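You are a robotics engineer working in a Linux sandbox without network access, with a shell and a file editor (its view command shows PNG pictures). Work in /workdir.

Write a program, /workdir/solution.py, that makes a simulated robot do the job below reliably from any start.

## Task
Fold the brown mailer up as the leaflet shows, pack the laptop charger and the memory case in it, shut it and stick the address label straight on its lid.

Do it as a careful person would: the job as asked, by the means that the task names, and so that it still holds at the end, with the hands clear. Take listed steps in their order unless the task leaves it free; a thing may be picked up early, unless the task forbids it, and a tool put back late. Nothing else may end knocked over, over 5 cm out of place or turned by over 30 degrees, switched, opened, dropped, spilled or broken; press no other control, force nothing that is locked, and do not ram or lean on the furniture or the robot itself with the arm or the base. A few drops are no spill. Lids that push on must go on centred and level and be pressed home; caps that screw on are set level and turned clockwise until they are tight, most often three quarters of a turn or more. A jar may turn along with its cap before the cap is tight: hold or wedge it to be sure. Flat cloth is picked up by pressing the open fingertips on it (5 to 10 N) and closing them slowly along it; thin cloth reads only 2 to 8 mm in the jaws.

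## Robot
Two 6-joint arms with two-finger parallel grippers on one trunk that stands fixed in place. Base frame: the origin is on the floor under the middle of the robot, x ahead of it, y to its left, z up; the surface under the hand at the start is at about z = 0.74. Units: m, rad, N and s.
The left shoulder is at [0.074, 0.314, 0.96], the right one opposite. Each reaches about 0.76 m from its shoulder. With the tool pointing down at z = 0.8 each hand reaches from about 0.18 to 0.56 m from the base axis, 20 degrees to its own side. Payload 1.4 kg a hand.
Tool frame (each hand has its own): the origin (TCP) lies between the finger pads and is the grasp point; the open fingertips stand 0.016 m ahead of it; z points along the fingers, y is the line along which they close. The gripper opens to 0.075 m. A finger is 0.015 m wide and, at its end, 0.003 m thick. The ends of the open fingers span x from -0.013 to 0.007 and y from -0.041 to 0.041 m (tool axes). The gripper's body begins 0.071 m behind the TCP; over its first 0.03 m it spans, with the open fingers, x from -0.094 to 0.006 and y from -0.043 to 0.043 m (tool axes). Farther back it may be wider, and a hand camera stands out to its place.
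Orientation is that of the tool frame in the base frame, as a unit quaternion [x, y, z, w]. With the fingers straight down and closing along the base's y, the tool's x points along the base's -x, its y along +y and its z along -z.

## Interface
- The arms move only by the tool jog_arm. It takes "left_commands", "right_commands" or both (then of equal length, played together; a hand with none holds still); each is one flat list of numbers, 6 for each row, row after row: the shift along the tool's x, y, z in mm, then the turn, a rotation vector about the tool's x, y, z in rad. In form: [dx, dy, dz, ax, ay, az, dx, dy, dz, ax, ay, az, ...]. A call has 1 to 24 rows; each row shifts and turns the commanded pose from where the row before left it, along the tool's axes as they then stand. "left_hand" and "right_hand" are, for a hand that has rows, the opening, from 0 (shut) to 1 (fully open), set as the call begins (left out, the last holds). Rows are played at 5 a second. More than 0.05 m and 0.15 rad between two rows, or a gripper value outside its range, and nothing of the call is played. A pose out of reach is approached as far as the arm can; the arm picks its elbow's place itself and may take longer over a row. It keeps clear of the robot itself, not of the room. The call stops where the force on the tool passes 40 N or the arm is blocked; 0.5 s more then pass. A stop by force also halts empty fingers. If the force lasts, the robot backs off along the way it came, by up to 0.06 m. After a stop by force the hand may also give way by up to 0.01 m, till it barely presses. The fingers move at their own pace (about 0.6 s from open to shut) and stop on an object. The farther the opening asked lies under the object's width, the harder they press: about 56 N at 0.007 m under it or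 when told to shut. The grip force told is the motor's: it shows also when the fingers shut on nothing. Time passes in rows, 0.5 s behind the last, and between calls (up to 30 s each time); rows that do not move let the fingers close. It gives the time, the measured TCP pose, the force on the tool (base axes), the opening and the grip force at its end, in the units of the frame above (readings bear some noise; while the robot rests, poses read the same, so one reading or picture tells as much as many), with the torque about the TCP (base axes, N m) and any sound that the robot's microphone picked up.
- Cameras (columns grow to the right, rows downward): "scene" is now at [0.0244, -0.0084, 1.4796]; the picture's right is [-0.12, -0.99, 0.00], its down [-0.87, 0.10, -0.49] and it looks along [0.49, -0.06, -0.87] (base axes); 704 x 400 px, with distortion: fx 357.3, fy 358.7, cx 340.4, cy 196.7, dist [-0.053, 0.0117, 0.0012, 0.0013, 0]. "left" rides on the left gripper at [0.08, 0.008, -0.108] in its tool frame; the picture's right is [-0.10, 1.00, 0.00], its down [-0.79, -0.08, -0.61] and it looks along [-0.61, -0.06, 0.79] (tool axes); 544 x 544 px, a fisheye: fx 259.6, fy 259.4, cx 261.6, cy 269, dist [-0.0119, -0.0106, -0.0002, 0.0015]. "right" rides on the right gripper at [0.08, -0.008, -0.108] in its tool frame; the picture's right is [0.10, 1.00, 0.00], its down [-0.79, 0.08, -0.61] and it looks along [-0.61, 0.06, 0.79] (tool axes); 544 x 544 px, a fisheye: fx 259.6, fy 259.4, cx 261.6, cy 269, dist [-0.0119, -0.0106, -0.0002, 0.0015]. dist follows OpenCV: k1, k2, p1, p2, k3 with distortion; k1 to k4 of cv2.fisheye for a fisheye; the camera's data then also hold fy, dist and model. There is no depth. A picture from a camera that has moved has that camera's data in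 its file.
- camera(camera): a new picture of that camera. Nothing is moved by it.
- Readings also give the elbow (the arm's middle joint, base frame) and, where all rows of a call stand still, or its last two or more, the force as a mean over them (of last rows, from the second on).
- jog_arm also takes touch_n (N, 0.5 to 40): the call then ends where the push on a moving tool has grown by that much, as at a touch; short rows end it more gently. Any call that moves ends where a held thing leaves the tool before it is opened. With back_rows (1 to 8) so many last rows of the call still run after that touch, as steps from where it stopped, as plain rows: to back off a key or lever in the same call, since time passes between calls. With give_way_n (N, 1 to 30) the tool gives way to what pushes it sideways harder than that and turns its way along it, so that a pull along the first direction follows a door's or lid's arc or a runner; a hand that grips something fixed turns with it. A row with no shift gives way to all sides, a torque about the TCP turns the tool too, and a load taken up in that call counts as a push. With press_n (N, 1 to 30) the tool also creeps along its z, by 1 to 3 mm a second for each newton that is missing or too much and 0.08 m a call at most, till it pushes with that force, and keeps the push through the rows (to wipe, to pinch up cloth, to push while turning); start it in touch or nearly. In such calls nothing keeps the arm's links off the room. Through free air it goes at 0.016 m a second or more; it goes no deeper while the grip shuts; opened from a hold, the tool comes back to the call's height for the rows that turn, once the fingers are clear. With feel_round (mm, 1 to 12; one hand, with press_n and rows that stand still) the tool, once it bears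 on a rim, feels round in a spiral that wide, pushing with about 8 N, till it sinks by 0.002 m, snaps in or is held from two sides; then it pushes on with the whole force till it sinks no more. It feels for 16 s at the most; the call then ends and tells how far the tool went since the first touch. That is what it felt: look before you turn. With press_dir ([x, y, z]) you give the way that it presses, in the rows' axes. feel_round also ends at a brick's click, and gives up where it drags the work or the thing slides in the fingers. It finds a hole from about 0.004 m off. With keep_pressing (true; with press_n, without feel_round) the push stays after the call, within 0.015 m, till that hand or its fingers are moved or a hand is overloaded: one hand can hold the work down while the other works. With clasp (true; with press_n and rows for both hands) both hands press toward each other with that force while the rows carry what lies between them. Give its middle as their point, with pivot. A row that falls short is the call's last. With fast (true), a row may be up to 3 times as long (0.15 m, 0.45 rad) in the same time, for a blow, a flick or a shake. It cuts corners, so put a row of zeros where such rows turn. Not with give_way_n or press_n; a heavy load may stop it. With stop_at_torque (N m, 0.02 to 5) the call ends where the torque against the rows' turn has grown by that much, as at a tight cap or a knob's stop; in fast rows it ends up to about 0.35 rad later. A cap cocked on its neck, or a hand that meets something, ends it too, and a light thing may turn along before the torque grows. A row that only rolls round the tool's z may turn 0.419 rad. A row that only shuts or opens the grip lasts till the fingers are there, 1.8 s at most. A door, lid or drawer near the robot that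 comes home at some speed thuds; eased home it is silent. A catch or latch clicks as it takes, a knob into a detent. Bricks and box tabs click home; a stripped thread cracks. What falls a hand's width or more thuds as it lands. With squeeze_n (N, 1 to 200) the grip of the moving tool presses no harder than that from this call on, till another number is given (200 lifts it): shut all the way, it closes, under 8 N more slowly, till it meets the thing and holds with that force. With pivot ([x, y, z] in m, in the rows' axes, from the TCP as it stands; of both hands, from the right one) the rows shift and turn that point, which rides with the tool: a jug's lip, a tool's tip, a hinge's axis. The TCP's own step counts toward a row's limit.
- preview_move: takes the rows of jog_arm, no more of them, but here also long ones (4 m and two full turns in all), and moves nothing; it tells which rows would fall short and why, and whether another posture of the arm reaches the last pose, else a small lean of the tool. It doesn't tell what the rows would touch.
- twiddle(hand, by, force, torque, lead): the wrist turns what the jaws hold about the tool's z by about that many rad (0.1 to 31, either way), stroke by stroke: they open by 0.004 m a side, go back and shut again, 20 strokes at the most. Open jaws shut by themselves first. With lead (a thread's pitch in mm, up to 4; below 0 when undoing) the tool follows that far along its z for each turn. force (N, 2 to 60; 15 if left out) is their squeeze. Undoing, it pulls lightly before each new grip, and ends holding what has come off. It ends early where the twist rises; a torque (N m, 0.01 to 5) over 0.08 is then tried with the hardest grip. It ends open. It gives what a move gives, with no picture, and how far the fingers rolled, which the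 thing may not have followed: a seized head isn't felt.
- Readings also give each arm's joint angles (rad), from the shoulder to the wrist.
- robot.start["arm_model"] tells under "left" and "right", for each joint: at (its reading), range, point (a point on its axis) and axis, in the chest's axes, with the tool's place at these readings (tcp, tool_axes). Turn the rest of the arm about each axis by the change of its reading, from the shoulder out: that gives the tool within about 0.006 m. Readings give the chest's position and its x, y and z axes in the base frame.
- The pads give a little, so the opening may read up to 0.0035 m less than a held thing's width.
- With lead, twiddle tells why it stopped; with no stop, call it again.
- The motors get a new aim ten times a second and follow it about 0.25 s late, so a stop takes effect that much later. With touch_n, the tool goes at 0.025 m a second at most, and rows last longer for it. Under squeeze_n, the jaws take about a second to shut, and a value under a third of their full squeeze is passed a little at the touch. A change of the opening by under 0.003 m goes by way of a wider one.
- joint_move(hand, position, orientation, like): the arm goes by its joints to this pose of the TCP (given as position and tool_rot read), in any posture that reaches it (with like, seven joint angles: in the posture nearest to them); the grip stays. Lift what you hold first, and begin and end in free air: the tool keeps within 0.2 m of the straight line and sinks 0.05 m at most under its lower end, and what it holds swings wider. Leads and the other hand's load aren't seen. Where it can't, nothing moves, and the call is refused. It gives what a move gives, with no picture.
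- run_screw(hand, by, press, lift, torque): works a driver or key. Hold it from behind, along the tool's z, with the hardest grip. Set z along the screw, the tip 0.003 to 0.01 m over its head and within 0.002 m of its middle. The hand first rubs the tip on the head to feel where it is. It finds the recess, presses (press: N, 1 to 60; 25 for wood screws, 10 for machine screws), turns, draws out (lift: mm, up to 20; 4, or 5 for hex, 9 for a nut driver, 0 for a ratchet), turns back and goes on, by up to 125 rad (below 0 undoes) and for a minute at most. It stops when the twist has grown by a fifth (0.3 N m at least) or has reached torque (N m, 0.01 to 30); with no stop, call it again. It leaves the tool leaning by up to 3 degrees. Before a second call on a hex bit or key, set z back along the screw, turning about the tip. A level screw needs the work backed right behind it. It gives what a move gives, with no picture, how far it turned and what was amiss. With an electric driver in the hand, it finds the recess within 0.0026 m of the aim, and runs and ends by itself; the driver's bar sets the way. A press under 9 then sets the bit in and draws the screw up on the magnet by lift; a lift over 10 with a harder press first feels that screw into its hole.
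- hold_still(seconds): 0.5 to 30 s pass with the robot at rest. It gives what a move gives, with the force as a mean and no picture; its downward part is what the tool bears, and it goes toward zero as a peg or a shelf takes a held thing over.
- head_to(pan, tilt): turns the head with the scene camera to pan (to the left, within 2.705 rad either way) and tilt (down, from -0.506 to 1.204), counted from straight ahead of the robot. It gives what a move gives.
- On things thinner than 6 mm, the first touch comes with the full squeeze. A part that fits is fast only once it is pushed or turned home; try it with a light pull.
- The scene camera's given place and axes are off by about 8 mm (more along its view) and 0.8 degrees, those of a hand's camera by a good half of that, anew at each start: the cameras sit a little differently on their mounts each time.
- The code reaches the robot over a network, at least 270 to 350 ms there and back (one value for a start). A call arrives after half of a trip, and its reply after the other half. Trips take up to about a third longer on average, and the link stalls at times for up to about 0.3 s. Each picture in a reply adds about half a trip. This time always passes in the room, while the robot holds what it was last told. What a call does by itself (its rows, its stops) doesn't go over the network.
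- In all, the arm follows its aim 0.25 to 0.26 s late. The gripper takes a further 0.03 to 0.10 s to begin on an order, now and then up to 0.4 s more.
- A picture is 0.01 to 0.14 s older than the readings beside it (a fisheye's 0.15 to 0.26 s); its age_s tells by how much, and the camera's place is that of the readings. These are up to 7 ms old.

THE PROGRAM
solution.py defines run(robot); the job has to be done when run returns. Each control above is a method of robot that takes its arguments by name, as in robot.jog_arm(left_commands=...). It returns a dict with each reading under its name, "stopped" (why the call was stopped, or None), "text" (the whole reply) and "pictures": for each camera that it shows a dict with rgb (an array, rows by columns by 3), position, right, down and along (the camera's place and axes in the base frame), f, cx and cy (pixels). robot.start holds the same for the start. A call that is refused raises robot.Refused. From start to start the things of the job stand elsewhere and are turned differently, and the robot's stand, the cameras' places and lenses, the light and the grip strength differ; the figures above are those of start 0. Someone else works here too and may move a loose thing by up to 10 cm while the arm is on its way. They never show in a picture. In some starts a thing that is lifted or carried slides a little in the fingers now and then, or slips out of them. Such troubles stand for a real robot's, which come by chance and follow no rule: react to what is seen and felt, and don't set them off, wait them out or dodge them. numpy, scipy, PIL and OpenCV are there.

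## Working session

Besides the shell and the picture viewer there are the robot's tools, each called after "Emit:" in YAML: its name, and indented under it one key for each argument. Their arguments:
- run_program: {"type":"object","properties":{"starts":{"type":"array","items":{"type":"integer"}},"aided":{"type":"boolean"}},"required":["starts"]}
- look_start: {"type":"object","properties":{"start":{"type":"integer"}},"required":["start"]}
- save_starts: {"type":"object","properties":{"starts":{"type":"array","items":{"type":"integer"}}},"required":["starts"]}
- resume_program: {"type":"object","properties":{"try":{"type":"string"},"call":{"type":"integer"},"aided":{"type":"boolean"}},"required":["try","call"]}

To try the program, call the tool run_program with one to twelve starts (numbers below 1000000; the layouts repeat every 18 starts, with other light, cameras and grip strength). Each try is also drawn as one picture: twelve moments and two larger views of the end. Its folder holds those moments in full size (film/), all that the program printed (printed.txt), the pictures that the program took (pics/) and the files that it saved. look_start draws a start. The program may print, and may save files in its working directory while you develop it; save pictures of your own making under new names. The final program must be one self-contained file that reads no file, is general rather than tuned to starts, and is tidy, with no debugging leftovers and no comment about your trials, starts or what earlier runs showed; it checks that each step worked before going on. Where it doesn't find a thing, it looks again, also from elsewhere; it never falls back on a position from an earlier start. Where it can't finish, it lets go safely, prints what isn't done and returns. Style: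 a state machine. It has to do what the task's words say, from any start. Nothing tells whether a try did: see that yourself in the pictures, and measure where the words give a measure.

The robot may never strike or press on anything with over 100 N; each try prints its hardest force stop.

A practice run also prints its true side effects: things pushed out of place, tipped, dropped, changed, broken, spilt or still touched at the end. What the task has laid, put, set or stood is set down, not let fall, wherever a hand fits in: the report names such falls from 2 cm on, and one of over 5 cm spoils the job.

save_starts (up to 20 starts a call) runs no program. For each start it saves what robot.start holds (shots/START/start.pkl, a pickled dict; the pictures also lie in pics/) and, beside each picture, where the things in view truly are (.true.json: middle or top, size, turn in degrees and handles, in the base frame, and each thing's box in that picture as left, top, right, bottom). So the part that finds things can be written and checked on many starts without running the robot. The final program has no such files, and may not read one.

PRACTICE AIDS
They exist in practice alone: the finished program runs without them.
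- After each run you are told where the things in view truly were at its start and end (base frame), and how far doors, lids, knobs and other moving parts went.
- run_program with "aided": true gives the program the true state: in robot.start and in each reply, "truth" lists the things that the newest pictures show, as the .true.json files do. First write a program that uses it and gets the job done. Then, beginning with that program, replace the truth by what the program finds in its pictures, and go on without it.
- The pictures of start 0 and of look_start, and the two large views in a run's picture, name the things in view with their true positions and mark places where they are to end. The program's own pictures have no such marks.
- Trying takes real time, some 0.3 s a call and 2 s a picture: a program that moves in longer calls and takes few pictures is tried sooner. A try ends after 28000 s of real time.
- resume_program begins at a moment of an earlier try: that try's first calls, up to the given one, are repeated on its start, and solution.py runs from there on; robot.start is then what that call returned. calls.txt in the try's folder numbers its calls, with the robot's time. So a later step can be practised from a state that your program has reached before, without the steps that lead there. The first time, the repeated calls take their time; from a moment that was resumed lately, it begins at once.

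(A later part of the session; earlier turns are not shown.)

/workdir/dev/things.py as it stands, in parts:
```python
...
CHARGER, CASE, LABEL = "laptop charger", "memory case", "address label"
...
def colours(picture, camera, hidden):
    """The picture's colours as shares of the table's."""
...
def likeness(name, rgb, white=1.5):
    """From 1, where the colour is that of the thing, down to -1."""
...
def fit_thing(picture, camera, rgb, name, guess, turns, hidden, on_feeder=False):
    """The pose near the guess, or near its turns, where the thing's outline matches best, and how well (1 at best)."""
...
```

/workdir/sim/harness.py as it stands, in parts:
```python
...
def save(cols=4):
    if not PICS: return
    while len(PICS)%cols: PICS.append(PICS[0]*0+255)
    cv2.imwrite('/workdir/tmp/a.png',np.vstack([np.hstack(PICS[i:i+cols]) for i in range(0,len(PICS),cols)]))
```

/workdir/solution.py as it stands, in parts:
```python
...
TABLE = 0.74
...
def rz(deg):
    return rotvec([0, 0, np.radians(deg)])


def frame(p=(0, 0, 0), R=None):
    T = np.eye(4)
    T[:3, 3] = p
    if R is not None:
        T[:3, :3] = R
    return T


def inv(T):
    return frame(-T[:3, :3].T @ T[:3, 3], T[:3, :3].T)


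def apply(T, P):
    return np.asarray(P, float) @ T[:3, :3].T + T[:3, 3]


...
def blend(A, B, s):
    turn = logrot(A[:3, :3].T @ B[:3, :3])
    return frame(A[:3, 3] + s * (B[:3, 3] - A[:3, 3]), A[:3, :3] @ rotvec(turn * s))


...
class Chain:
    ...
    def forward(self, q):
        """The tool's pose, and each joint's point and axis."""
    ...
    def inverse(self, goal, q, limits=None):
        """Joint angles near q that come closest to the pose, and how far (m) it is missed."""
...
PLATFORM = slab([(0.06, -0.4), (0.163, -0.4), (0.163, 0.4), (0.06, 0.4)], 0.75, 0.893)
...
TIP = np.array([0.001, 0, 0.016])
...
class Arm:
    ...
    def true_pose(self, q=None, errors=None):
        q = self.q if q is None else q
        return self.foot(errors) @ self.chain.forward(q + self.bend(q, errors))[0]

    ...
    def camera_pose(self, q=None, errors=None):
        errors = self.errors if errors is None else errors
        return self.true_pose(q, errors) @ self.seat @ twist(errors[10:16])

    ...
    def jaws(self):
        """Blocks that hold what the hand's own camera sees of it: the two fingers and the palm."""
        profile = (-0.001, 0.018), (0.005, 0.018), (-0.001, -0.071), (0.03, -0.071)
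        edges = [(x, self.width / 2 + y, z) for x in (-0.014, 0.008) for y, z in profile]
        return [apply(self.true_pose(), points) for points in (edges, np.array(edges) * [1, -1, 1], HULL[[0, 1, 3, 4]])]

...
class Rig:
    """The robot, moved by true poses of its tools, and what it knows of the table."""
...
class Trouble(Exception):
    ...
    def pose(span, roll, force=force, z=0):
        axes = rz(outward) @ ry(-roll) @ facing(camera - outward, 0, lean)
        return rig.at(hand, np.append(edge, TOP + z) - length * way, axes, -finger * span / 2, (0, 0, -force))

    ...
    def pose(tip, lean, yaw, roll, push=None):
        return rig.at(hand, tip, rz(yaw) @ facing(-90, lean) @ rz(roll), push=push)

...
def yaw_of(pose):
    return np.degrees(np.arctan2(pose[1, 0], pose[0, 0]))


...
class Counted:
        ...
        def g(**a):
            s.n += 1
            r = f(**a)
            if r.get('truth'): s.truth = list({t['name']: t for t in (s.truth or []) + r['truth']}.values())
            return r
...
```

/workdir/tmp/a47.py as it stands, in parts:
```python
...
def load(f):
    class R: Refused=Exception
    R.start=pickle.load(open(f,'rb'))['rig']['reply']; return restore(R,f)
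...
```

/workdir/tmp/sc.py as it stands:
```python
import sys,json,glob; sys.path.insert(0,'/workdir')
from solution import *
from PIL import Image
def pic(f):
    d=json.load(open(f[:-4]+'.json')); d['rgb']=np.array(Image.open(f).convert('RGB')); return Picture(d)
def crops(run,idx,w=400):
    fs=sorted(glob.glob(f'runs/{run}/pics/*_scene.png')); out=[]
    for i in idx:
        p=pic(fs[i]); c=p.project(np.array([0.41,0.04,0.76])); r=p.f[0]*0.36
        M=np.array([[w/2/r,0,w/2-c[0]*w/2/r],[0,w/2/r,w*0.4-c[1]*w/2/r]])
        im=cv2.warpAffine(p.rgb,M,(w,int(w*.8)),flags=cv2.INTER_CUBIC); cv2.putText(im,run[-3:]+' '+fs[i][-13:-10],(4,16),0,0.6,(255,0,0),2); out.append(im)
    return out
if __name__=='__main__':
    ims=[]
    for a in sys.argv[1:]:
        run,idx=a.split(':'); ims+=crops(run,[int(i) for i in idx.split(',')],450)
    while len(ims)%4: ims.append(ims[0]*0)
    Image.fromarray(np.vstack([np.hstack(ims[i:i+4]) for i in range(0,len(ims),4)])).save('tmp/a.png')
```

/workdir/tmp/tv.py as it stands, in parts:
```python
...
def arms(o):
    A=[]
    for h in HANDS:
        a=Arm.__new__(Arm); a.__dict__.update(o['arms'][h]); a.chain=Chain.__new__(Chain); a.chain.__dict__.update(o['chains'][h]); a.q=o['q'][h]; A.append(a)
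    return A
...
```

```bash
cd /workdir; sed -n '/MARK back_wall1/,/MARK side_wall2/p' runs/076_start47/out.txt | cut -c1-260 | head -48; grep -h -E "out of reach|stopped" runs/07[5-9]_*/out.txt | cut -c1-40,100-330 | head -30; sed -n '/MARK back_wall1/,$p' runs/079_start187/out.txt | grep -E "hold|slide|lift|arc" | cut -c1-200
```

```text
MARK back_wall1 130 t 278.8 04:10:05
#135 hold r(35,-45,-2)F(1,-2,27)w0 F=20 li=16 lw=14 ri=14 |366,21,-93 right hand out of reach, : row 3 (row 3: the arm would meet the robot's body; short by 0.004 m and 0.017 rad)
#136 beside l(165,192,5)F(-1,-2,2)w0 F=20 li=16 lw=14 ri=14 |366,21,-93
#137 under l(84,196,20)F(3,2,-2)w0 B=4 F=20 li=16 lw=49 ri=14 |369,17,-95
#138 lift l(80,110,99)F(1,9,-2)w0 B=69 F=20 L=7 li=16 lw=25 ri=14 |369,17,-95
#139 slide l(76,80,69)F(4,7,-2)w0 B=88 F=20 L=2 li=16 lw=24 ri=14 |369,16,-96
#140 over l(80,29,44)F(9,3,13)w0 r(38,-43,-2)F(-1,-2,25)w0 B=137 F=20 L=-16 lbe=-4 li=16 lw=23 ri=14 |369,16,-96
#141 dwelt l(80,27,42)F(9,2,13)w0 B=140 F=20 L=-19 lbe=-11 li=16 lw=23 ri=14 |369,15,-96
#142 eased l(76,101,60)F(1,-5,5)w0 B=69 F=20 L=-7 li=16 lw=23 ri=14 |369,15,-96
#145 back done l(230,-42,170)F(-1,1,1)w0 B=72 F=21 L=-8 li=16 lw=23 ri=15 |349,-44,-92
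resync left [2.  0.2 2.7]
resync right [-13.8 -13.5  20.8]
#148 look q0.96 |348,-44,-92 err-0,-1,-0.5 F=20 B=70 L=-8 lw=20 li=15 ri=8/15
MARK back_wall2 148 t 342.4 04:11:50
MARK front_wall1 148 t 342.4 04:11:50
#151 dragged l(131,1,2)F(-5,3,6)w0 r(142,-17,4)F(4,-1,9)w0 B=72 F=21 L=-8 li=16 lw=23 ri=15 |354,2,-94
#152 dragged l(135,-0,2)F(-5,4,5)w0 r(140,-15,3)F(4,-3,10)w0 B=71 F=21 L=-8 li=16 lw=23 ri=15 |354,5,-93
#153 dragged l(137,-3,1)F(-1,3,8)w0 r(136,-12,3)F(7,-6,11)w0 B=71 F=21 L=-8 li=16 lw=23 ri=15 |355,9,-92
#156 look q0.97 |355,10,-92 err-1,-0,-0.5 F=19 B=72 L=-10 lw=25 li=14/16 ri=12/15
resync right [-1.5 -1.4  2.5]
#161 hold r(2,4,0)F(2,-1,23)w0 B=71 F=21 L=-7 li=16 lw=23 ri=15 |357,11,-92 right hand out of reach, : row 4 (row 4: the arm would meet the robot's body; short by 0.006 m and 0.017 rad)
#163 before [  78.6 -115.1   14.2] l(80,-78,17)F(-0,-3,-0)w75 B=71 F=24 L=-7 li=16 lw=23 ri=15 |357,11,-92
#164 upright [ 79.6 -76.4  52.8] l(81,-39,53)F(1,-6,0)w75 B=71 F=74 L=-7 li=16 lw=23 ri=15 |358,11,-93
#166 over l(82,7,38)F(1,-7,10)w54 r(2,5,1)F(-0,-1,20)w0 B=71 F=139 L=-7 lfe=-7 li=16 lw=22 rfe=-7 ri=15 |358,11,-93
#167 dwelt l(82,8,37)F(-0,-4,8)w54 B=71 F=140 L=-7 lfe=-11 li=16 lw=22 rfe=-11 ri=15 |358,11,-93
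#169 front done l(231,-38,170)F(0,-2,-0)w54 B=70 F=83 L=-7 li=16 lw=22 ri=15 |332,-16,-92
resync right [-28.9  -2.3 -49.8]
resync right [ 23.5   6.3 -10.9]
#173 look q0.96 |331,-15,-92 err-1,-1,-0.5 F=82 B=69 L=-7 lw=26 li=14/16 ri=14/15
MARK front_wall2 173 t 426.3 04:13:43
MARK ears1 173 t 426.3 04:13:43
#178 wall held l(58,-65,50)F(-1,1,-0)w3 B=70 F=82 L=-7 li=16 lw=22 ri=15 |358,18,-90 tilt2
#183 look q0.97 |357,20,-90 err-2,-1,-0.5 F=80 B=69 L=-6 lw=26 li=17/16 ri=11/15
#187 hold r(11,-1,-1)F(2,-2,26)w0 B=71 F=82 L=-7 li=16 lw=22 ri=15 |359,20,-91
#188 behind l(141,86,20)F(-0,0,2)w0 B=71 F=82 L=-7 li=16 lw=22 ri=15 |359,20,-91
#189 back ear l(58,47,27)F(2,-2,1)w0 B=68 F=82 L=-7 lbe=152 li=16 lw=22 ri=15 |359,20,-91
#191 ahead l(141,-86,23)F(1,0,3)w0 B=68 F=82 L=-7 lbe=82 li=16 lw=22 ri=15 |360,20,-91
#192 front ear l(56,-42,24)F(0,2,0)w0 B=68 F=77 L=-7 lbe=82 lfe=158 li=16 lw=22 ri=15 |360,20,-91
#193 ears done l(150,-17,102)F(-0,-0,-3)w0 B=68 F=77 L=-7 lbe=82 lfe=86 li=16 lw=22 ri=15 |360,20,-91
#195 front up l(79,-70,48)F(0,-3,-0)w0 B=68 F=92 L=-7 lbe=82 lfe=86 li=16 lw=22 ri=15 |360,20,-91
#199 back up l(74,75,46)F(-2,6,-4)w0 B=83 F=84 L=-9 lbe=82 lfe=86 li=16 lw=22 ri=15 |360,20,-91
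#200 straight l(190,101,111)F(0,-5,-0)w0 B=80 F=84 L=-9 lbe=82 lfe=86 li=16 lw=22 ri=15 |360,20,-91
resync left [-2.4  1.5 -2.7]
resync right [-3.9  1.  -1.4]
#203 look q0.97 |359,22,-91 err-1,-1,0.3 F=83 B=78 L=-6 lfe=86 lbe=81 lw=25/22 li=18/16 ri=14/15
MARK ears2 203 t 506.0 04:15:41
MARK side_wall1 203 t 506.0 04:15:41
resync right [1.6 2.6 2.4]
#69 carried l(284,91,42)F(-0,-1,-0)w0  |t the tool; the commanded pose is now the measured one
#64 carried l(316,96,42)F(0,1,0)w0  |331he tool; the commanded pose is now the measured one
#136 down [  50.1 -137.     0.9] l(50,-1 row 2 (left hand): the force on the tool passed its limit at 40 N (the readings are from after the 
#56 carried l(304,-36,37)F(-0,-3,0)w0  |ft the tool; the commanded pose is now the measured one
#191 upright [ 79.8 -94.5  50.1] l(81,-5,-95 stopped in row 9 (right hand): the force on the tool passed its limit at 40 N (the readings are from after the
#253 press 10 [ 96.  -37.8  83. ] 8.4 49124 lo=90 lt=55 lw=26 ri=16 |375,22,-91 stopped in row 6 (left hand): the force on the tool passed its limit at 40 N (the readings are from after the 
#134 felt 0.0 [  55.4 -119.9    2.4] l(5opped in row 5 (left hand): the force on the tool passed its limit at 40 N (the readings are from after the 
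#135 hold r(35,-45,-2)F(1,-2,27)w0 F=20 w 3 (row 3: the arm would meet the robot's body; short by 0.004 m and 0.017 rad)
#161 hold r(2,4,0)F(2,-1,23)w0 B=71 F=21, : row 4 (row 4: the arm would meet the robot's body; short by 0.006 m and 0.017 rad)
#207 hold r(12,-4,0)F(1,-1,22)w0 B=79 F=and out of reach, : row 4 (row 4: the arm would meet the robot's body; short by 0.012 m and 0.035 rad)
#420 at label r(448,-55,96)F(-2,-1,3)w50 rbe=90 rfe=90 ri=101 ro=90 rt=78 rw=95 |429,24,-75 stopped in row 5 (right hand): the force on the tool passed its limit at 40 N (the readings are from after the
#152 hold r(39,-37,1)F(1,0,24)w0 F=17 li=13 lw=16 ri=16 |355,22,-92
#155 lift l(80,111,103)F(2,10,-2)w0 B=66 F=17 L=8 li=13 lw=24 ri=16 |357,20,-94
#156 slide l(78,83,67)F(5,7,2)w0 B=81 F=18 li=14 lw=24 ri=16 |356,19,-94
#169 hold r(8,14,1)F(6,-1,26)w0 B=79 F=18 L=-8 li=14 lw=23 ri=16 |358,20,-94
#183 hold r(17,3,2)F(6,-3,24)w0 B=79 F=81 L=-8 li=14 lw=23 ri=16 |361,23,-95
#203 hold r(17,4,2)F(5,-3,25)w0 B=79 F=81 L=-9 lbe=80 lfe=84 li=14 lw=23 ri=16 |362,24,-95
#206 arc l(179,24,79)F(3,-0,-4)w0 B=79 F=81 L=-9 lbe=80 lfe=84 li=39 lo=22 lt=12 lw=23 ri=16 |362,24,-95
```

```bash
cd /workdir; for f in $(grep -l -E "passed its limit" runs/07[0-9]_*/out.txt); do echo "== $f"; grep -B2 -A3 -E "passed its limit" $f | cut -c1-420 | head -24; done | head -90; grep -l "left the tool" runs/0[67]*_*/out.txt
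```

```text
== runs/075_start23/out.txt
resync left [ 0.4 -0.   3.3]
#134 look q0.95 |368,20,-90 err-1,0,0.0 lw=16 li=17/15 ri=12/16
#136 down [  50.1 -137.     0.9] l(50,-100,2)F(-0,-0,1)w74 li=15 lw=17 ri=16 |368,20,-90 stopped in row 2 (left hand): the force on the tool passed its limit at 40 N (the readings are from after the 
#137 felt 14.3 [  50.2 -127.2   -0.8] l(50,-97,-1)F(-1,-2,22)w60 li=15 lw=17 ri=16 |367,20,-90
#138 roll 0.1 l(51,-81,15)F(-0,-1,16)w43 li=15 lw=17 ri=16 |366,20,-90
#140 nicked l(51,-101,114)F(0,0,-2)w74 li=15 lw=17 ri=16 |365,20,-90
== runs/076_start40/out.txt
#188 hold r(6,12,0)F(4,0,23)w0 B=80 F=22 L=-7 li=14 lw=27 ri=13 |357,17,-93
#190 before [  76.5 -114.3   18.2] l(78,-77,21)F(-1,-5,0)w75 B=80 F=24 L=-7 li=14 lw=27 ri=13 |357,17,-93
#191 upright [ 79.8 -94.5  50.1] l(81,-57,50)F(0,-1,-0)w75 B=78 F=28 L=-7 li=14 lw=27 ri=13 |364,17,-95 stopped in row 9 (right hand): the force on the tool passed its limit at 40 N (the readings are from after the
#193 over l(88,31,33)F(3,-6,2)w54 r(-1,20,6)F(-1,1,0)w0 B=78 F=28 L=-7 li=14 lw=27 ri=13 |363,17,-95
#194 dwelt l(89,32,33)F(-0,-1,0)w54 B=78 F=28 L=-7 li=14 lw=27 ri=13 |363,17,-95
#196 front done l(228,-37,175)F(-0,-0,-0)w54 B=78 F=28 L=-7 li=14 lw=27 ri=13 |363,17,-95
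== runs/076_start41/out.txt
#239 arc l(179,24,80)F(2,0,-2)w0 B=79 F=83 L=-11 lbe=80 lfe=83 li=36 lo=25 lt=11 lw=26 ri=16 |374,21,-91
#252 shut [ 93.8 -37.8  85.1] l(93,28,28)F(1,-1,3)w16 B=79 F=82 L=-11 lbe=90 lfe=90 li=120 lo=90 lt=47 lw=26 ri=16 |374,21,-91
#253 press 10 [ 96.  -37.8  83. ] 8.4 49.2 l(98,29,27)F(2,-2,1)w8 B=81 F=82 L=-11 lbe=90 lfe=90 li=124 lo=90 lt=55 lw=26 ri=16 |375,22,-91 stopped in row 6 (left hand): the force on the tool passed its limit at 40 N (the readings are from after the 
#254 press 8 [ 87.9 -30.9  78.2] 10.1 6.2 l(86,37,24)F(3,-2,10)w10 B=82 F=82 L=-11 lbe=90 lfe=90 li=121 lo=90 lt=57 lw=26 ri=16 |384,13,-92
#255 press 14 [ 86.8 -32.3  71.7] 9.8 5.5 l(85,35,17)F(0,1,8)w10 B=82 F=82 L=-11 lbe=90 lfe=90 li=120 lo=90 lt=59 lw=26 ri=16 |383,13,-92
#256 press 20 [ 87.1 -33.7  69. ] 9.8 4.5 l(84,34,14)F(1,1,13)w10 B=82 F=82 L=-11 lbe=90 lfe=90 li=119 lo=90 lt=59 lw=26 ri=16 |382,13,-92
== runs/076_start44/out.txt
MARK nick_front2 131 t 283.2 04:10:08
#133 down [  53.7 -136.6   -1.2] l(53,-100,-1)F(-2,-2,21)w74 F=13 li=14 lw=17 ri=16 |358,21,-91
#134 felt 0.0 [  55.4 -119.9    2.4] l(55,-91,4)F(-1,-0,1)w59 F=13 li=14 lw=17 ri=16 |360,20,-91 stopped in row 5 (left hand): the force on the tool passed its limit at 40 N (the readings are from after the 
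#135 roll 0.1 l(53,-82,20)F(-1,0,19)w60 F=13 li=14 lw=17 ri=16 |359,20,-91
#137 nicked l(56,-96,109)F(-0,1,-2)w74 F=13 li=14 lw=17 ri=16 |358,20,-91
resync left [-0.9  3.9  8.8]
== runs/076_start47/out.txt
close address label 0.7852953921636865 (np.float64(5.39999999999996), np.float64(3.3030559508387063e-15))
  addres 533,-436,-108 err[ 4.9 -2.8] 0 z0.815 t0
#420 at label r(448,-55,96)F(-2,-1,3)w50 B=91 F=84 L=88 T=91 lbe=90 lfe=90 li=100 lo=90 lt=79 lw=93 rbe=90 rfe=90 ri=101 ro=90 rt=78 rw=95 |429,24,-75 stopped in row 5 (right hand): the force on the tool passed its limit at 40 N (the readings are from after the
#427 pinched [-0.6  2.4  2.5] 0.0 r(452,-44,83)F(-1,0,-0)w0 B=91 F=84 L=88 T=91 lbe=90 lfe=90 li=100 lo=90 lt=79 lw=93 rbe=90 rfe=90 ri=101 ro=90 rt=78 rw=95 |429,24,-75
resync right [0.8 3.2 3.6]
#428 peeled r(470,-17,165)F(-0,-0,-2)w0 B=91 F=84 L=88 T=91 lbe=90 lfe=90 li=100 lo=90 lt=79 lw=93 rbe=90 rfe=90 ri=101 ro=90 rt=78 rw=95 |429,24,-75
runs/061_start11/out.txt
runs/064_start9/out.txt
runs/075_start21/out.txt
runs/075_start23/out.txt
runs/076_start36/out.txt
```

```bash
cd /workdir; cat dev/pack.py; grep -n -E "(=|if|or|and|not|return) +rig\.(move|follow|play)" dev/{place,look,fold,pack,lid,label,job}.py; grep -l "MARK side_wall3" runs/0[67]*/out.txt; cat runs/077_start196/printed.txt | sed -n '/packing/,$p' | head -16; grep -h -E "hand out of reach" runs/0[5-7]*/out.txt | sed 's/.*\(left\|right\) hand out of reach/\1/' | cut -c1-130 | sort | uniq | head -20
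```

```text
# ---------------------------------------------------------------- packing
BERTH = {CHARGER: (-22, 24, 8), CASE: (30, -23, -8)}    # place in the box, and the hand's lean off the nearer wall
STAGES = ((-292, -72), (-256, 100))                     # beside the blank, where no folding hand comes down


def lifted(pose, mm):
    return frame([0, 0, mm / 1000]) @ pose


def yaw_of(pose):
    return np.degrees(np.arctan2(pose[1, 0], pose[0, 0]))


def reach(arm, poses, margin=0.08):
    """The arm's angles at the last pose, if it goes through all of them at ease and clear of the robot's platform."""
    q, start = arm.aimed, arm.goal
    for pose in poses:
        if (np.abs(apply(pose, HULL)) < PLATFORM.max(0) + 0.023).all(1).any():
            return None
        for s in (0.25, 0.5, 0.75, 1):
            q, miss = arm.solve(blend(start, pose, s), q)
            if miss > 0.01:
                return None
        if miss > 0.001 or q[2] < 0.8 or np.abs(q[:, None] - arm.chain.range).min() < margin:
            return None
        start = pose
    return q


def reachable(rig, hand, poses, margin=0.08):
    q = reach(rig.arms[hand], poses, margin)
    return q is not None and rig.allows(hand, q)


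def grasp_on(turn, pitch=0, roll=0):
    """The tool's pose in an item's frame, with the jaws across the item."""
    height = 0.004 + 0.018 * np.sin(np.radians(abs(roll)))
    return frame([0, 0, height], rz(turn) @ ry(pitch) @ rx(roll) @ DOWN) @ frame(-TIP)


def choose_carry(rig, item, spot):
    """The most upright grasp that the arm reaches, and the goal nearest in heading to the spot's that goes with it."""
    leans = [(pitch, roll) for pitch in range(-30, 31, 10) for roll in range(-12, 13, 6)]
    for pitch, roll in sorted(leans, key=lambda lean: abs(lean[0]) / 12 + abs(lean[1]) / 4):
        grasps = [(turn, grasp_on(turn, pitch, roll)) for turn in (0, 180)]
        grasps = [(turn, g) for turn, g in grasps if reachable(rig, "left", [lifted(item @ g, 70), item @ g])]
        for heading in (0, 180, 30, -30, 150, 60, -60, 120, 90, -90):
            for turn, grasp in grasps:
                goal = spot @ frame(R=rz(turn + heading))
                if reachable(rig, "left", [lifted(item @ grasp, 34), goal @ grasp]):
                    return grasp, goal
    return None, None


def draw_closer(rig, name):
    """Slides an item that the jaws cannot get round towards the middle of the table, with the shut fingertips on its top."""
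    arm, top = rig.arms["left"], lifted(rig.things[name], SIZE[name][2])[:3, 3]
    way = unit([0.4 - top[0], 0.3 - top[1], 0])

    def pose(axes, along, z):
        return frame(top + (along * way + [0, 0, z]) / 1000, axes) @ frame(-TIP)

    for axes in (ry(30 * np.sign(way[0])) @ rz(turn) @ DOWN for turn in (0, -90, -45, 45)):
        if reachable(rig, "left", [pose(axes, 50, 80), pose(axes, 5, 0)]):
            rig.move({"left": [pose(axes, 50, 80), pose(axes, 10, 25)]}, grip={"left": 0})
            rig.move({"left": [pose(axes, 5, z) for z in (14, 7, 2, -3)]}, speed=0.06)
            rig.move({"left": [arm.pushing(pose(axes, along, 0), pull * way + [0, 0, -8]) for along, pull in ((5, 0), (10, 3), (70, 3))]}, speed=0.06, rest=2)
            show(rig, 'drawn', "left")
            return let_go(rig, "left", 80)
    raise Trouble(f"the {name} lies out of reach")


def gap(a, size_a, b, size_b):
    """How far apart (mm) two rectangles on the table are; below zero if they overlap."""
    def along(one, size_one, other, size_other):
        corners = apply(inv(one) @ other, np.array([(x, y, 0) for x in (-1, 1) for y in (-1, 1)]) * size_other / 2000)
        return np.max(np.maximum(corners.min(0), -corners.max(0))[:2] * 1000 - np.array(size_one[:2]) / 2)

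    return max(along(a, size_a, b, size_b), along(b, size_b, a, size_a))


def holds(rig, name):
    return abs(1000 * rig.arms["left"].width - SIZE[name][1]) < 7


def in_box(box, pose, name):
    return (np.abs(apply(inv(box), body_of(name, pose))[:, :2]) < [0.094, 0.064]).all()


def hover(rig, name, grasp):
    """Takes the open hand over the item for a close look. Gives what look_closely gives."""
    rig.move({"left": [lifted(rig.things[name] @ grasp, 70)]}, grip={"left": 0.075}, rest=1)
    return look_closely(rig, "left", name)


def pick_up(rig, name, take, height):
    """Grips the item and lifts it. Tells whether it is in the fingers."""
    rig.move({"left": [lifted(take, z) for z in (35, 22, 14, 8, 3, 0)]}, speed=0.1, rest=1)
    if (rig.arms["left"].true_pose() - take)[2, 3] > 0.005:
        show(rig, 'BLOCKED', "left")
        return False
    rig.move({"left": [take]}, grip={"left": 0}, rest=3)
    show(rig, 'gripped', "left")
    if holds(rig, name):
        rig.move({"left": [lifted(take, z) for z in (4, 12, height)]}, speed=0.12, carrying=True)
    return holds(rig, name)


def set_down(rig, name, way, put):
    """Carries the item through the poses of the way and lowers it. Tells whether it stayed in the fingers."""
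    if holds(rig, name):
        rig.move({"left": way}, speed=0.15, carrying=True)
        show(rig, 'carried', "left")
    if holds(rig, name):
        rig.move({"left": [lifted(put, z) for z in (18, 10, 4, 0, -2)]}, speed=0.08, carrying=True)
        show(rig, 'down', "left")
    return holds(rig, name)


def release(rig, name):
    here = rig.arms["left"].true_pose()
    if holds(rig, name):
        rig.move({"left": [here]}, grip={"left": (SIZE[name][1] + 5) / 1000}, rest=2)
    rig.move({"left": [here @ frame([0, 0, -z]) for z in (0.008, 0.025, 0.09)]}, speed=0.12)


def move_item(rig, name, spot):
    """Carries the item low over the table to the spot, or as near to its heading as the grasp allows."""
    for _ in range(3):
        grasp, goal = choose_carry(rig, rig.things[name], spot)
        if grasp is None:
            return draw_closer(rig, name)
        shift = hover(rig, name, grasp)
        if shift is None:
            return
        if shift < 12:
            if pick_up(rig, name, rig.things[name] @ grasp, 34) and set_down(rig, name, [lifted(goal @ grasp, 34)], goal @ grasp):
                rig.things[name] = goal
            return release(rig, name)


def pack_item(rig, name):
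    """Carries the item from beside the box to its berth."""
    x, y, lean = BERTH[name]
    turn = 180 * (abs(yaw_of(inv(rig.box) @ rig.things[name])) > 90)
    grasp = frame(R=rz(turn)) @ frame([0, 0, 0.007], rx(lean) @ DOWN) @ frame(-TIP)
    shift = hover(rig, name, grasp)
    if shift is not None and 15 < shift < 40:
        shift = hover(rig, name, grasp)
    if shift is None or shift > 15:
        return
    berth = rig.box @ frame([x / 1000, y / 1000, CARD], rz(turn))
    above = berth @ grasp @ frame([0, 0, -0.088])
    way = [frame(rig.box[:3, :3] @ [aside, -0.01, 0]) @ above for aside in (-0.275 - x / 1000, 0)] + [above]
    if pick_up(rig, name, rig.things[name] @ grasp, 88) and set_down(rig, name, way, berth @ grasp):
        rig.things[name] = berth
    release(rig, name)
dev/place.py:13:        stopped = rig.move({h: way(rig.arms[h]) for h in hands})
dev/fold.py:231:        stopped = rig.move({hand: [pose]}, speed=0.05, rest=6)
runs/070_start2/out.txt
runs/070_start6/out.txt
  734 s: packing the charger and the memory case
  764 s: packing the charger and the memory case
  774 s: packing the charger and the memory case
  784 s: packing the charger and the memory case
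  794 s: packing the charger and the memory case
  804 s: packing the charger and the memory case
  814 s: packing the charger and the memory case
  824 s: packing the charger and the memory case
  834 s: packing the charger and the memory case
  861 s: packing the charger and the memory case
  888 s: packing the charger and the memory case
  892 s: folding the lid's wings
  957 s: folding the lid's wings
 1026 s: folding the lid's wings
 1026 s: folding the tuck flap
 1069 s: folding the tuck flap
left, approached as far as the arm can: ro
left, approached as far as the arm can: ro the right forearm leant on something, up to 5 N
left, approached as far as the arm can: row 13 (row 13: the arm would meet the robot's body; short by 0.017 m and 0.087 rad) left 
left, approached as far as the arm can: row 2 (row 2: the arm would meet the robot's body; short by 0.015 m and 0.035 rad)
right, : row 3 (row 3: the arm would meet the robot's body; short by 0.004 m and 0.017 rad)
right, : row 4 (row 4: the arm would meet the robot's body; short by 0.006 m and 0.017 rad)
right, : row 4 (row 4: the arm would meet the robot's body; short by 0.012 m and 0.035 rad)
right, approached as far as the arm can: r
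```

```bash
cd /workdir; sed -n 1,75p dev/lid.py; grep -n "def rolled" -A8 dev/shape.py; grep -n "def leeway" -A14 dev/shape.py; ls runs/077_start196/pics/*.png | xargs -n1 basename | awk -F_ '$1>300' | tr '\n' ' '
```

```text
# ---------------------------------------------------------------- the lid
def on_lid(rise, s, x, depth=0.0):
    """The place s along the lid when it stands at that angle over the box, and so far off its inner face."""
    c, n = cs(rise)
    return np.array([x, 68 - s * c - depth * n, 64 + s * n - depth * c])


def on_wing(rise, angle, s, r, off=0.0):
    c, n = cs(angle)
    return on_lid(rise, s, 87.3 + r * c + off * n, r * n - off * c)


def on_flap(rise, angle, x, r, off=0.0):
    c, n = cs(angle)
    return on_lid(rise, 119.7 + r * c + off * n, x, r * n - off * c)


def by_wall(rig, hand, z):
    return rig.at(hand, on_wall(-1, 58, 85, z, 0), rx(5) @ facing(0, 30))


def hold_wall(rig, hand, goal=None, force=12):
    """Pinches the front wall, slides the box to the goal and presses it to the table."""
    rig.move({hand: [by_wall(rig, hand, z) for z in (115, 75, 44)]}, grip={hand: 0.036}, speed=0.15)
    rig.move({hand: [by_wall(rig, hand, 44)]}, grip={hand: 0}, rest=2)
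    if goal is not None:
        rig.box = goal
        rig.move({hand: [by_wall(rig, hand, 44)]}, speed=0.05)
    bear_down(rig, hand, force)
    show(rig, 'wall held', hand)


def release_wall(rig, hand):
    rig.move({hand: [rig.arms[hand].true_pose()]})
    rig.move({hand: [rig.arms[hand].true_pose()]}, grip={hand: 0.03}, rest=1)
    rig.move({hand: [by_wall(rig, hand, 80), by_wall(rig, hand, 115), stand_by(rig, hand)]})


def bend_wing(rig, hand, start=0):
    """Pinches the wing and turns it about its crease."""
    def pose(angle, r=24, s=65):
        return rig.at(hand, on_wing(96, angle, s, r), rx(-6) @ rz(-angle) @ facing(0, 45))

    rig.move({hand: [pose(start, 105, 140), pose(start, 60, 108), pose(start)]}, grip={hand: 0.075})
    rig.move({hand: [pose(start)]}, grip={hand: 0}, rest=3)
    show(rig, 'wing held', hand, pic=True)
    rig.move({hand: [pose(a) for a in np.linspace(start, 108, 10)]}, speed=0.1)
    show(rig, 'wing bent', hand, pic=True)
    rig.move({hand: [pose(a) for a in (95, 80, 65, 52)]}, speed=0.1)
    rig.move({hand: [pose(52)]}, grip={hand: 0.04}, rest=1)
    rig.move({hand: [pose(52, 60, 108), pose(45, 95, 130)]})
    show(rig, 'wing done', hand)


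def flatten_wing(rig, hand):
    """With one finger behind the lid, the other sweeps the wing in; pinched flat, it springs back to stand square."""
    def pose(tip, width, force=0.0):
        return rig.at(hand, tip, rx(-6) @ facing(0, 65), width / 2, (-force, 0, 0))

    rise = rig.rise

    def step(angle, width, force=0.0, r=38):
        rig.move({hand: [pose(on_wing(rise, angle, 72, r, 3), width, force)]}, grip={hand: width / 1000}, speed=0.08)

    rig.move({hand: [pose(on_lid(rise, 100, 190, 26), 56), pose(on_lid(rise, 72, 150, 22), 56)]}, grip={hand: 0.056})
    show(rig, 'beside', hand, pic=True)
    step(55, 56, 0, 28)
    step(85, 56, 3, 32)
    show(rig, 'square', hand)
    for angle, width, force in ((110, 56, 4.5), (128, 46, 4.5), (145, 30, 3.5), (160, 17, 2)):
        step(angle, width, force)
    rig.move({hand: [pose(on_lid(rise, 72, 52, 0), 0)]}, grip={hand: 0}, rest=4)
    show(rig, 'flat', hand, pic=True)
191:def rolled(folds, side):
192-    return folds[side + "o"] > 82 and folds[side + "t"] > 55 and folds[side + "i"] > 80
193-
194-
195-def leeway(folds):
196-    """The ranges within which the creased folds may have crept."""
197-    fast = [side + n for side in "lr" if rolled(folds, side) for n in ("o", "t", "i", "fe", "be")]
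198-    ranges = {n: (folds[n] - 9, folds[n] + 9) for n in CREASED
199-              if n not in fast and (abs(folds[n]) > 4 or n == "L" and folds["B"] > 20)}
195:def leeway(folds):
196-    """The ranges within which the creased folds may have crept."""
197-    fast = [side + n for side in "lr" if rolled(folds, side) for n in ("o", "t", "i", "fe", "be")]
198-    ranges = {n: (folds[n] - 9, folds[n] + 9) for n in CREASED
199-              if n not in fast and (abs(folds[n]) > 4 or n == "L" and folds["B"] > 20)}
200-    if len(fast) == 10:
201-        ranges.update(F=(83, 87), B=(83, 92))
202-    ranges.update({n: (88, 97) for n in ("lw", "rw") if folds[n] > 88})
203-    return ranges
308_scene.png 340_scene.png 350_scene.png 352_scene.png 354_left.png 356_scene.png 358_left.png 360_scene.png 362_left.png 364_scene.png 366_left.png 368_scene.png 370_left.png 372_scene.png 374_left.png 376_scene.png 378_left.png 380_scene.png 382_left.png 384_scene.png 386_left.png 395_scene.png 397_left.png 406_scene.png 419_scene.png 436_scene.png 450_scene.png 467_scene.png 484_scene.png 512_scene.png 536_scene.png 542_scene.png 545_right.png 556_right.png 558_scene.png 571_scene.png 599_scene.png 
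```

```bash
cd /workdir; python3 - <<'E'
from PIL import Image
import numpy as np
d='runs/077_start196/pics/'
L=[np.array(Image.open(d+f'{i}_left.png').convert('RGB').resize((400,400))) for i in (354,358,382,386)]
S=[np.array(Image.open(d+f'{i}_scene.png').convert('RGB').crop((100,100,500,350))) for i in (352,356,384,395)]
Image.fromarray(np.vstack([np.hstack(L),np.hstack(S)])).save('tmp/a.png')
E
sed -n '/MARK side_wall1/,/MARK pack1/p' runs/070_start6/out.txt | grep -E "MARK side|look|shut|arc" | cut -c1-190 | head -24; sed -n '/MARK side_wall1/,/MARK pack1/p' runs/070_start2/out.txt | grep -E "MARK side|look|shut|arc" | cut -c1-190 | head -14; sed -n 1,93p dev/things.py | grep -n -A32 "def fit_thing"
```

```text
MARK side_wall1 279 t 695.5 00:01:52
#286 arc l(179,24,78)F(-1,-4,0)w0 B=81 F=81 L=-12 lbe=81 lfe=84 li=31 lo=29 lt=9 lw=28 rbe=-4 ri=15 |370,50,-95
#303 shut [ 95.2 -39.7  80.2] l(95,26,23)F(0,5,-0)w10 B=82 F=82 L=-12 lbe=90 lfe=90 li=120 lo=90 lt=58 lw=28 rbe=-4 ri=15 |371,50,-95
#314 look q0.97 |371,51,-95 err-1,0,-0.2 F=83 B=83 L=-12 lw=34/28 ri=14
#327 look q0.97 |372,49,-95 err-0,0,0.0 F=83 B=83 L=-12 lw=32/28 rfe=89 rbe=84 ri=14
MARK side_wall2 327 t 807.2 00:05:16
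#334 arc r(175,23,84)F(0,-1,-1)w0 B=84 F=84 L=-12 lbe=90 lfe=90 li=101 lo=90 lt=79 lw=28 rbe=84 rfe=90 ri=12 rt=-2 |374,48,-95
#347 shut [ 95.6 -44.4  79.2] r(96,20,21)F(-1,-0,-0)w8 B=84 F=84 L=-12 lbe=90 lfe=90 li=101 lo=90 lt=79 lw=28 rbe=90 rfe=90 ri=12 rt=-2 |374,48,-95
#363 look q0.97 |374,48,-95 err-0,-1,0.0 F=90 B=83 L=-12 lw=32/27 rfe=84 rbe=85 ri=8
MARK side_wall3 363 t 877.3 00:07:38
#370 arc r(177,26,78)F(1,-3,-1)w0 B=84 F=91 L=-12 lbe=90 lfe=90 li=102 lo=90 lt=78 lw=27 rbe=84 rfe=88 ri=12 |376,45,-95
#383 shut [ 98.1 -40.   72.8] r(100,24,14)F(-1,0,-0)w8 B=84 F=91 L=-12 lbe=90 lfe=90 li=102 lo=90 lt=78 lw=27 rbe=84 rfe=89 ri=12 |378,49,-95
#399 look q0.97 |379,50,-95 err-0,-1,0.0 F=90 B=83 L=-12 lw=31/27 rfe=80 rbe=84 ri=10
MARK side_wall4 399 t 949.4 00:09:51
#409 look q0.97 |351,48,-90 err-1,0,-0.5 F=85 B=84 L=-12 lw=31/27 rfe=81 rbe=83 ri=12
#416 arc r(178,26,76)F(1,-1,-1)w0 B=84 F=87 L=-11 lbe=90 lfe=90 li=102 lo=90 lt=77 lw=27 rbe=84 rfe=82 ri=12 |352,45,-90
#429 shut [ 98.1 -39.3  70.3] r(100,25,11)F(-1,0,0)w8 B=84 F=87 L=-11 lbe=90 lfe=90 li=102 lo=90 lt=77 lw=27 rbe=84 rfe=87 ri=12 |353,50,-90
#445 look q0.97 |355,52,-90 err-1,0,-0.5 F=90 B=84 L=-13 lw=31/27 rfe=78 rbe=83 rt=11
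MARK side_wall5 445 t 1041.5 00:12:42
#452 arc r(178,26,76)F(-0,1,-2)w0 B=84 F=91 L=-11 lbe=90 lfe=90 li=102 lo=90 lt=77 lw=27 rbe=84 rfe=80 ri=12 |357,49,-90
#465 shut [ 98.7 -38.9  70.2] r(102,25,12)F(-1,-0,-1)w8 B=84 F=91 L=-11 lbe=90 lfe=90 li=102 lo=90 lt=77 lw=27 rbe=83 rfe=88 ri=12 |357,55,-91
#481 look q0.97 |360,57,-91 err-1,0,0.3 F=90 B=85 L=-14 lw=30/27 rfe=86 rbe=84 rt=7
MARK side_wall6 481 t 1112.7 00:14:54
#488 arc r(177,25,77)F(1,-1,-1)w0 B=84 F=91 L=-11 lbe=90 lfe=90 li=102 lo=90 lt=77 lw=27 rbe=84 rfe=85 ri=12 |362,54,-91
MARK side_wall1 176 t 429.1 23:55:23
#183 arc l(178,23,80)F(1,-4,0)w0 B=80 F=81 L=-12 lbe=82 lfe=85 li=32 lo=28 lt=10 lw=23 rbe=-2 ri=16 |356,26,-90
#197 shut [ 95.3 -40.5  81.1] l(96,25,24)F(-0,2,0)w10 B=81 F=81 L=-12 lbe=90 lfe=90 li=123 lo=90 lt=53 lw=23 rbe=-2 ri=16 |357,26,-90
#210 look q0.96 |358,27,-90 err1,1,-0.8 F=82 B=84 L=-11 lw=28/23 ri=11/16
#223 look q0.97 |359,27,-90 err0,1,0.2 F=82 B=84 L=-12 lw=26/23 rfe=87 rbe=87 ri=11/16
MARK side_wall2 223 t 537.5 23:58:32
#230 arc r(178,24,78)F(1,-3,-1)w0 B=84 F=84 L=-11 lbe=90 lfe=90 li=97 lo=90 lt=83 lw=23 rbe=88 rfe=86 ri=32 ro=21 rt=9 |360,41,-90
#243 shut [ 96.7 -40.3  76. ] r(98,24,18)F(-1,0,-1)w9 B=84 F=84 L=-10 lbe=90 lfe=90 li=97 lo=90 lt=83 lw=23 rbe=80 rfe=80 ri=54 ro=22 rt=6 |361,142,-92
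#259 look q0.96 |370,145,-97 err-1,0,-0.7 F=82/84 B=84 L=-11 lw=25/23 rfe=78 rbe=78 ro=26 rt=5 ri=17
MARK side_wall3 259 t 606.6 00:00:38
#269 look q0.96 |353,22,-90 err-1,0,0.0 F=83 B=84 L=-11 lw=28/23 rfe=78 rbe=76 ro=21 rt=12/1! ri=17/33!
#276 arc r(174,25,82)F(1,1,-1)w0 B=84 F=84 L=-10 lbe=90 lfe=90 li=97 lo=90 lt=82 lw=23 rbe=78 rfe=78 ri=37 ro=33 rt=2 |354,20,-90
#292 shut [ 96.4 -39.3  80.6] r(98,26,23)F(1,0,1)w9 B=84 F=84 L=-10 lbe=90 lfe=90 li=97 lo=90 lt=82 lw=23 rbe=90 rfe=90 ri=121 ro=90 rt=58 |357,21,-90
#304 look q0.97 |358,21,-90 err0,1,-0.5 F=83 B=84 L=-10 lw=26/23
31:def fit_thing(picture, camera, rgb, name, guess, turns, hidden, on_feeder=False):
32-    """The pose near the guess, or near its turns, where the thing's outline matches best, and how well (1 at best)."""
33-    view = View(picture, camera, guess[:3, 3], 0.14, 0.0007, hidden)
34-    seen, (x, y, z) = sample(rgb, view.uv), SIZE[name]
35-    middle = view.shown & (view.paint(view.blank(), apply(guess, block(60, 60, 0, z)), 1) > 0)
36-    white = max(1.15, np.percentile(seen[middle, 2], 85)) if middle.any() else 1.5
37-    view.weigh(likeness(name, seen, white), likeness(CHARGER, seen), np.ones(view.shown.shape))
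38-    lettering = block(x - 14, y - 14, 0, 0) if name == LABEL else block(60, 27, z, z)
39-    parts = [block(120, 118, -75, 0, 25) if on_feeder else block(x + 16, y + 16, 0, z), block(x, y, 0, z), lettering]
40-
41-    def sums(move):
42-        drawing = view.blank()
43-        for mark, points in enumerate(parts, 1):
44-            view.paint(drawing, apply(shifted(guess, move), points), mark)
45-        return view.sums(drawing, 4), drawing
46-
47-    def score(move):
48-        if np.hypot(*move[:2]) > 65:
49-            return -np.inf
50-        like, dark, _ = sums(move)[0]
51-        return like[2] + 0.3 * like[3] + (0.3 * dark[1] if on_feeder else -0.5 * like[1])
52-
53-    move = max((climb(score, np.array([0, 0, turn], float), np.eye(3), (10, 4)) for turn in turns), key=lambda f: f[1])[0]
54-    move, best = climb(score, move, np.eye(3), (2, 1, 0.4))
55-    (like, dark, area), drawing = sums(move)
56-    around = (dark[1] if on_feeder else -like[1]) / max(area[1], 1)
57-    shown = area[2] / max(view.area * (drawing == 2).sum(), 1)
58-    return Fit(shifted(guess, move), None, best, min(like[2] / max(area[2], 1), around + 0.3, 2 * shown - 0.3))
59-
60-
61-def find_thing(picture, camera, name, hidden):
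62-    """The best match for an item within the left hand's range, or for the label on its feeder within the right one's."""
63-    rgb, height = colours(picture, camera, hidden), FEEDER_TOP if name == LABEL else TABLE
```

View /workdir/tmp/a.png

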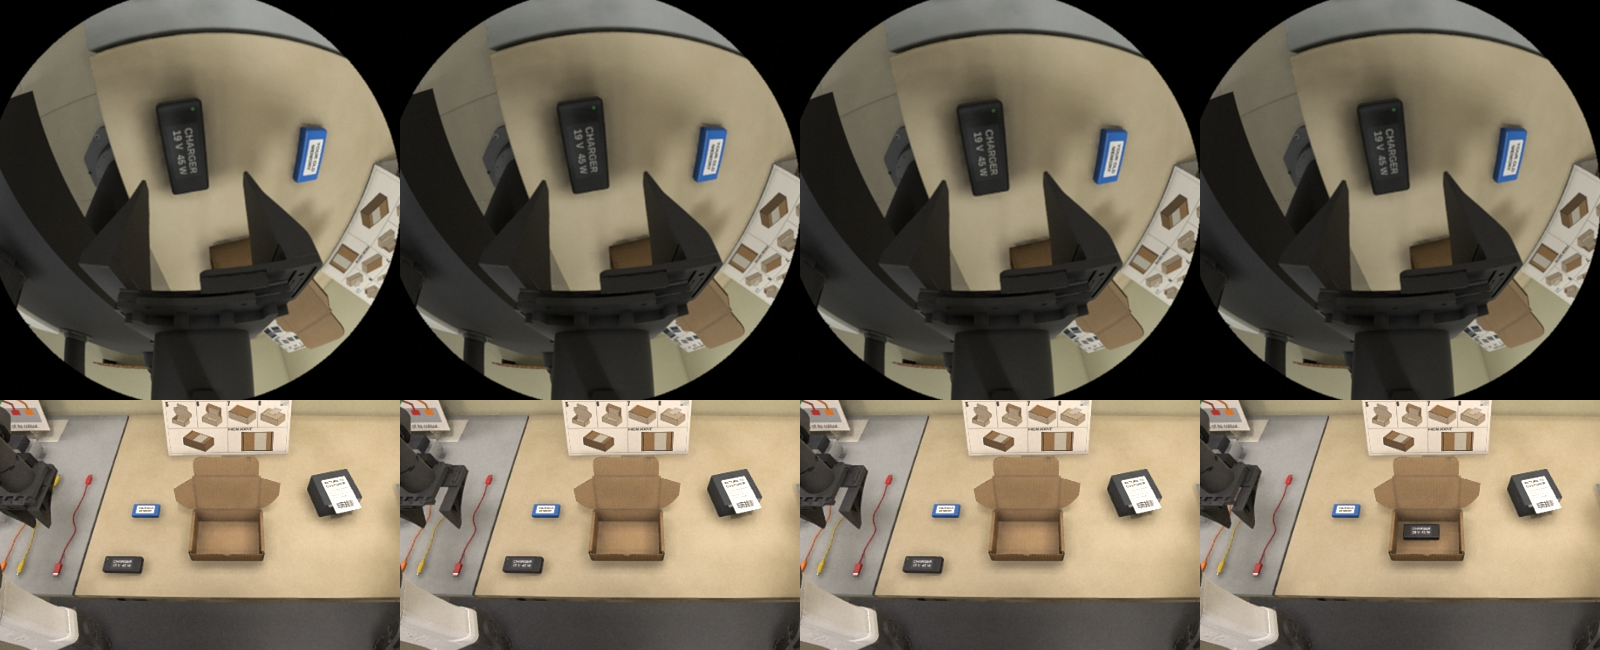

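```bash
cd /workdir; sed -n 1,30p dev/things.py; cat > tmp/close196.py <<'E'
import sys,json,glob,pickle; sys.path.insert(0,'/workdir'); sys.path.insert(0,'/workdir/tmp')
from solution import *
from sc import pic
from PIL import Image
class R: pass
r=R(); r.start=pickle.load(open('shots/196/start.pkl','rb')); rig=Rig(r); arm=rig.arms['left']; arm.errors=pickle.load(open('tmp/err196.pkl','rb'))['left']
ims=[]
for i in (354,358,382,386):
    P=pic(f'runs/077_start196/pics/{i}_left.png'); T=P.pose@inv(arm.seat); q=arm.ahead
    for t in np.linspace(0,1,12)[1:]: q=arm.chain.inverse(blend(arm.chain.forward(q)[0],T,t),q)[0]
    arm.q=q; cam=arm.camera_pose(); hidden=[PLATFORM]+arm.jaws()
    tp=arm.true_pose(); g=frame([*apply(tp,TIP)[:2],TABLE],rz(90))
    rgb=colours(P,cam,hidden); f=fit_thing(P,cam,rgb,CHARGER,g,[0],hidden)
    print(i,g[:3,3]*1000,f.pose[:3,3]*1000,yaw_of(f.pose),f.quality)
    ims.append(np.hstack([np.clip(rgb*150,0,255).astype(np.uint8),np.repeat(((likeness(CHARGER,rgb)+1)*127).astype(np.uint8)[...,None],3,2)]))
Image.fromarray(np.hstack(ims[:1])).save('tmp/a.png')
E
python3 tmp/close196.py
```

```text
# ---------------------------------------------------------------- the loose things
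CHARGER, CASE, LABEL = "laptop charger", "memory case", "address label"
SIZE = {CHARGER: (105, 44, 22), CASE: (82, 42, 16), LABEL: (76, 114, 0)}
FEEDER_TOP = TABLE + 0.075


def block(x, y, low, high, ahead=0):
    return slab([(sx * x / 2, ahead + sy * y / 2) for sx in (-1, 1) for sy in (-1, 1)], low, high) / 1000


def colours(picture, camera, hidden):
    """The picture's colours as shares of the table's."""
    view = View(picture, camera, np.array([camera[0, 3] * 0.3 + 0.3, camera[1, 3], TABLE]), 0.3, 0.004, hidden)
    near = view.paint(view.blank(), slab([(0.25, -0.5), (0.62, -0.5), (0.62, 0.42), (0.25, 0.42)], TABLE, TABLE), 1)
    seen = sample(picture.rgb, view.uv)[view.shown & (near > 0)].astype(float)
    table = np.median(seen[seen[:, 0] > np.median(seen[:, 0])], axis=0) if len(seen) > 50 else picture.rgb.max((0, 1))
    return cv2.GaussianBlur((picture.rgb / table).astype(np.float32), (0, 0), 0.5)


def likeness(name, rgb, white=1.5):
    """From 1, where the colour is that of the thing, down to -1."""
    r, g, b = np.moveaxis(rgb, -1, 0)
    like = {CHARGER: lambda: np.minimum((0.64 - np.maximum(g, b)) / 0.15, (b - r + 0.03) / 0.04),
            CASE: lambda: (b - 1.35 * r - 0.1) / 0.15,
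            LABEL: lambda: np.minimum((b / white - 0.68) / 0.12, (r - 0.5) / 0.1)}[name]()
    return np.clip(like, -1, 1)


354 [283.2 329.5 740. ] [281.6 332.5 740. ] 89.0 0.24307459222401978
358 [281.7 328.3 740. ] [281.3 331.9 740. ] 88.8 0.24665073379183117
382 [282.6 330.7 740. ] [281.2 332.3 740. ] 88.6 0.29118763994018726
386 [281.8 330.4 740. ] [281. 332. 740.] 89.0 0.3140863564802943
```

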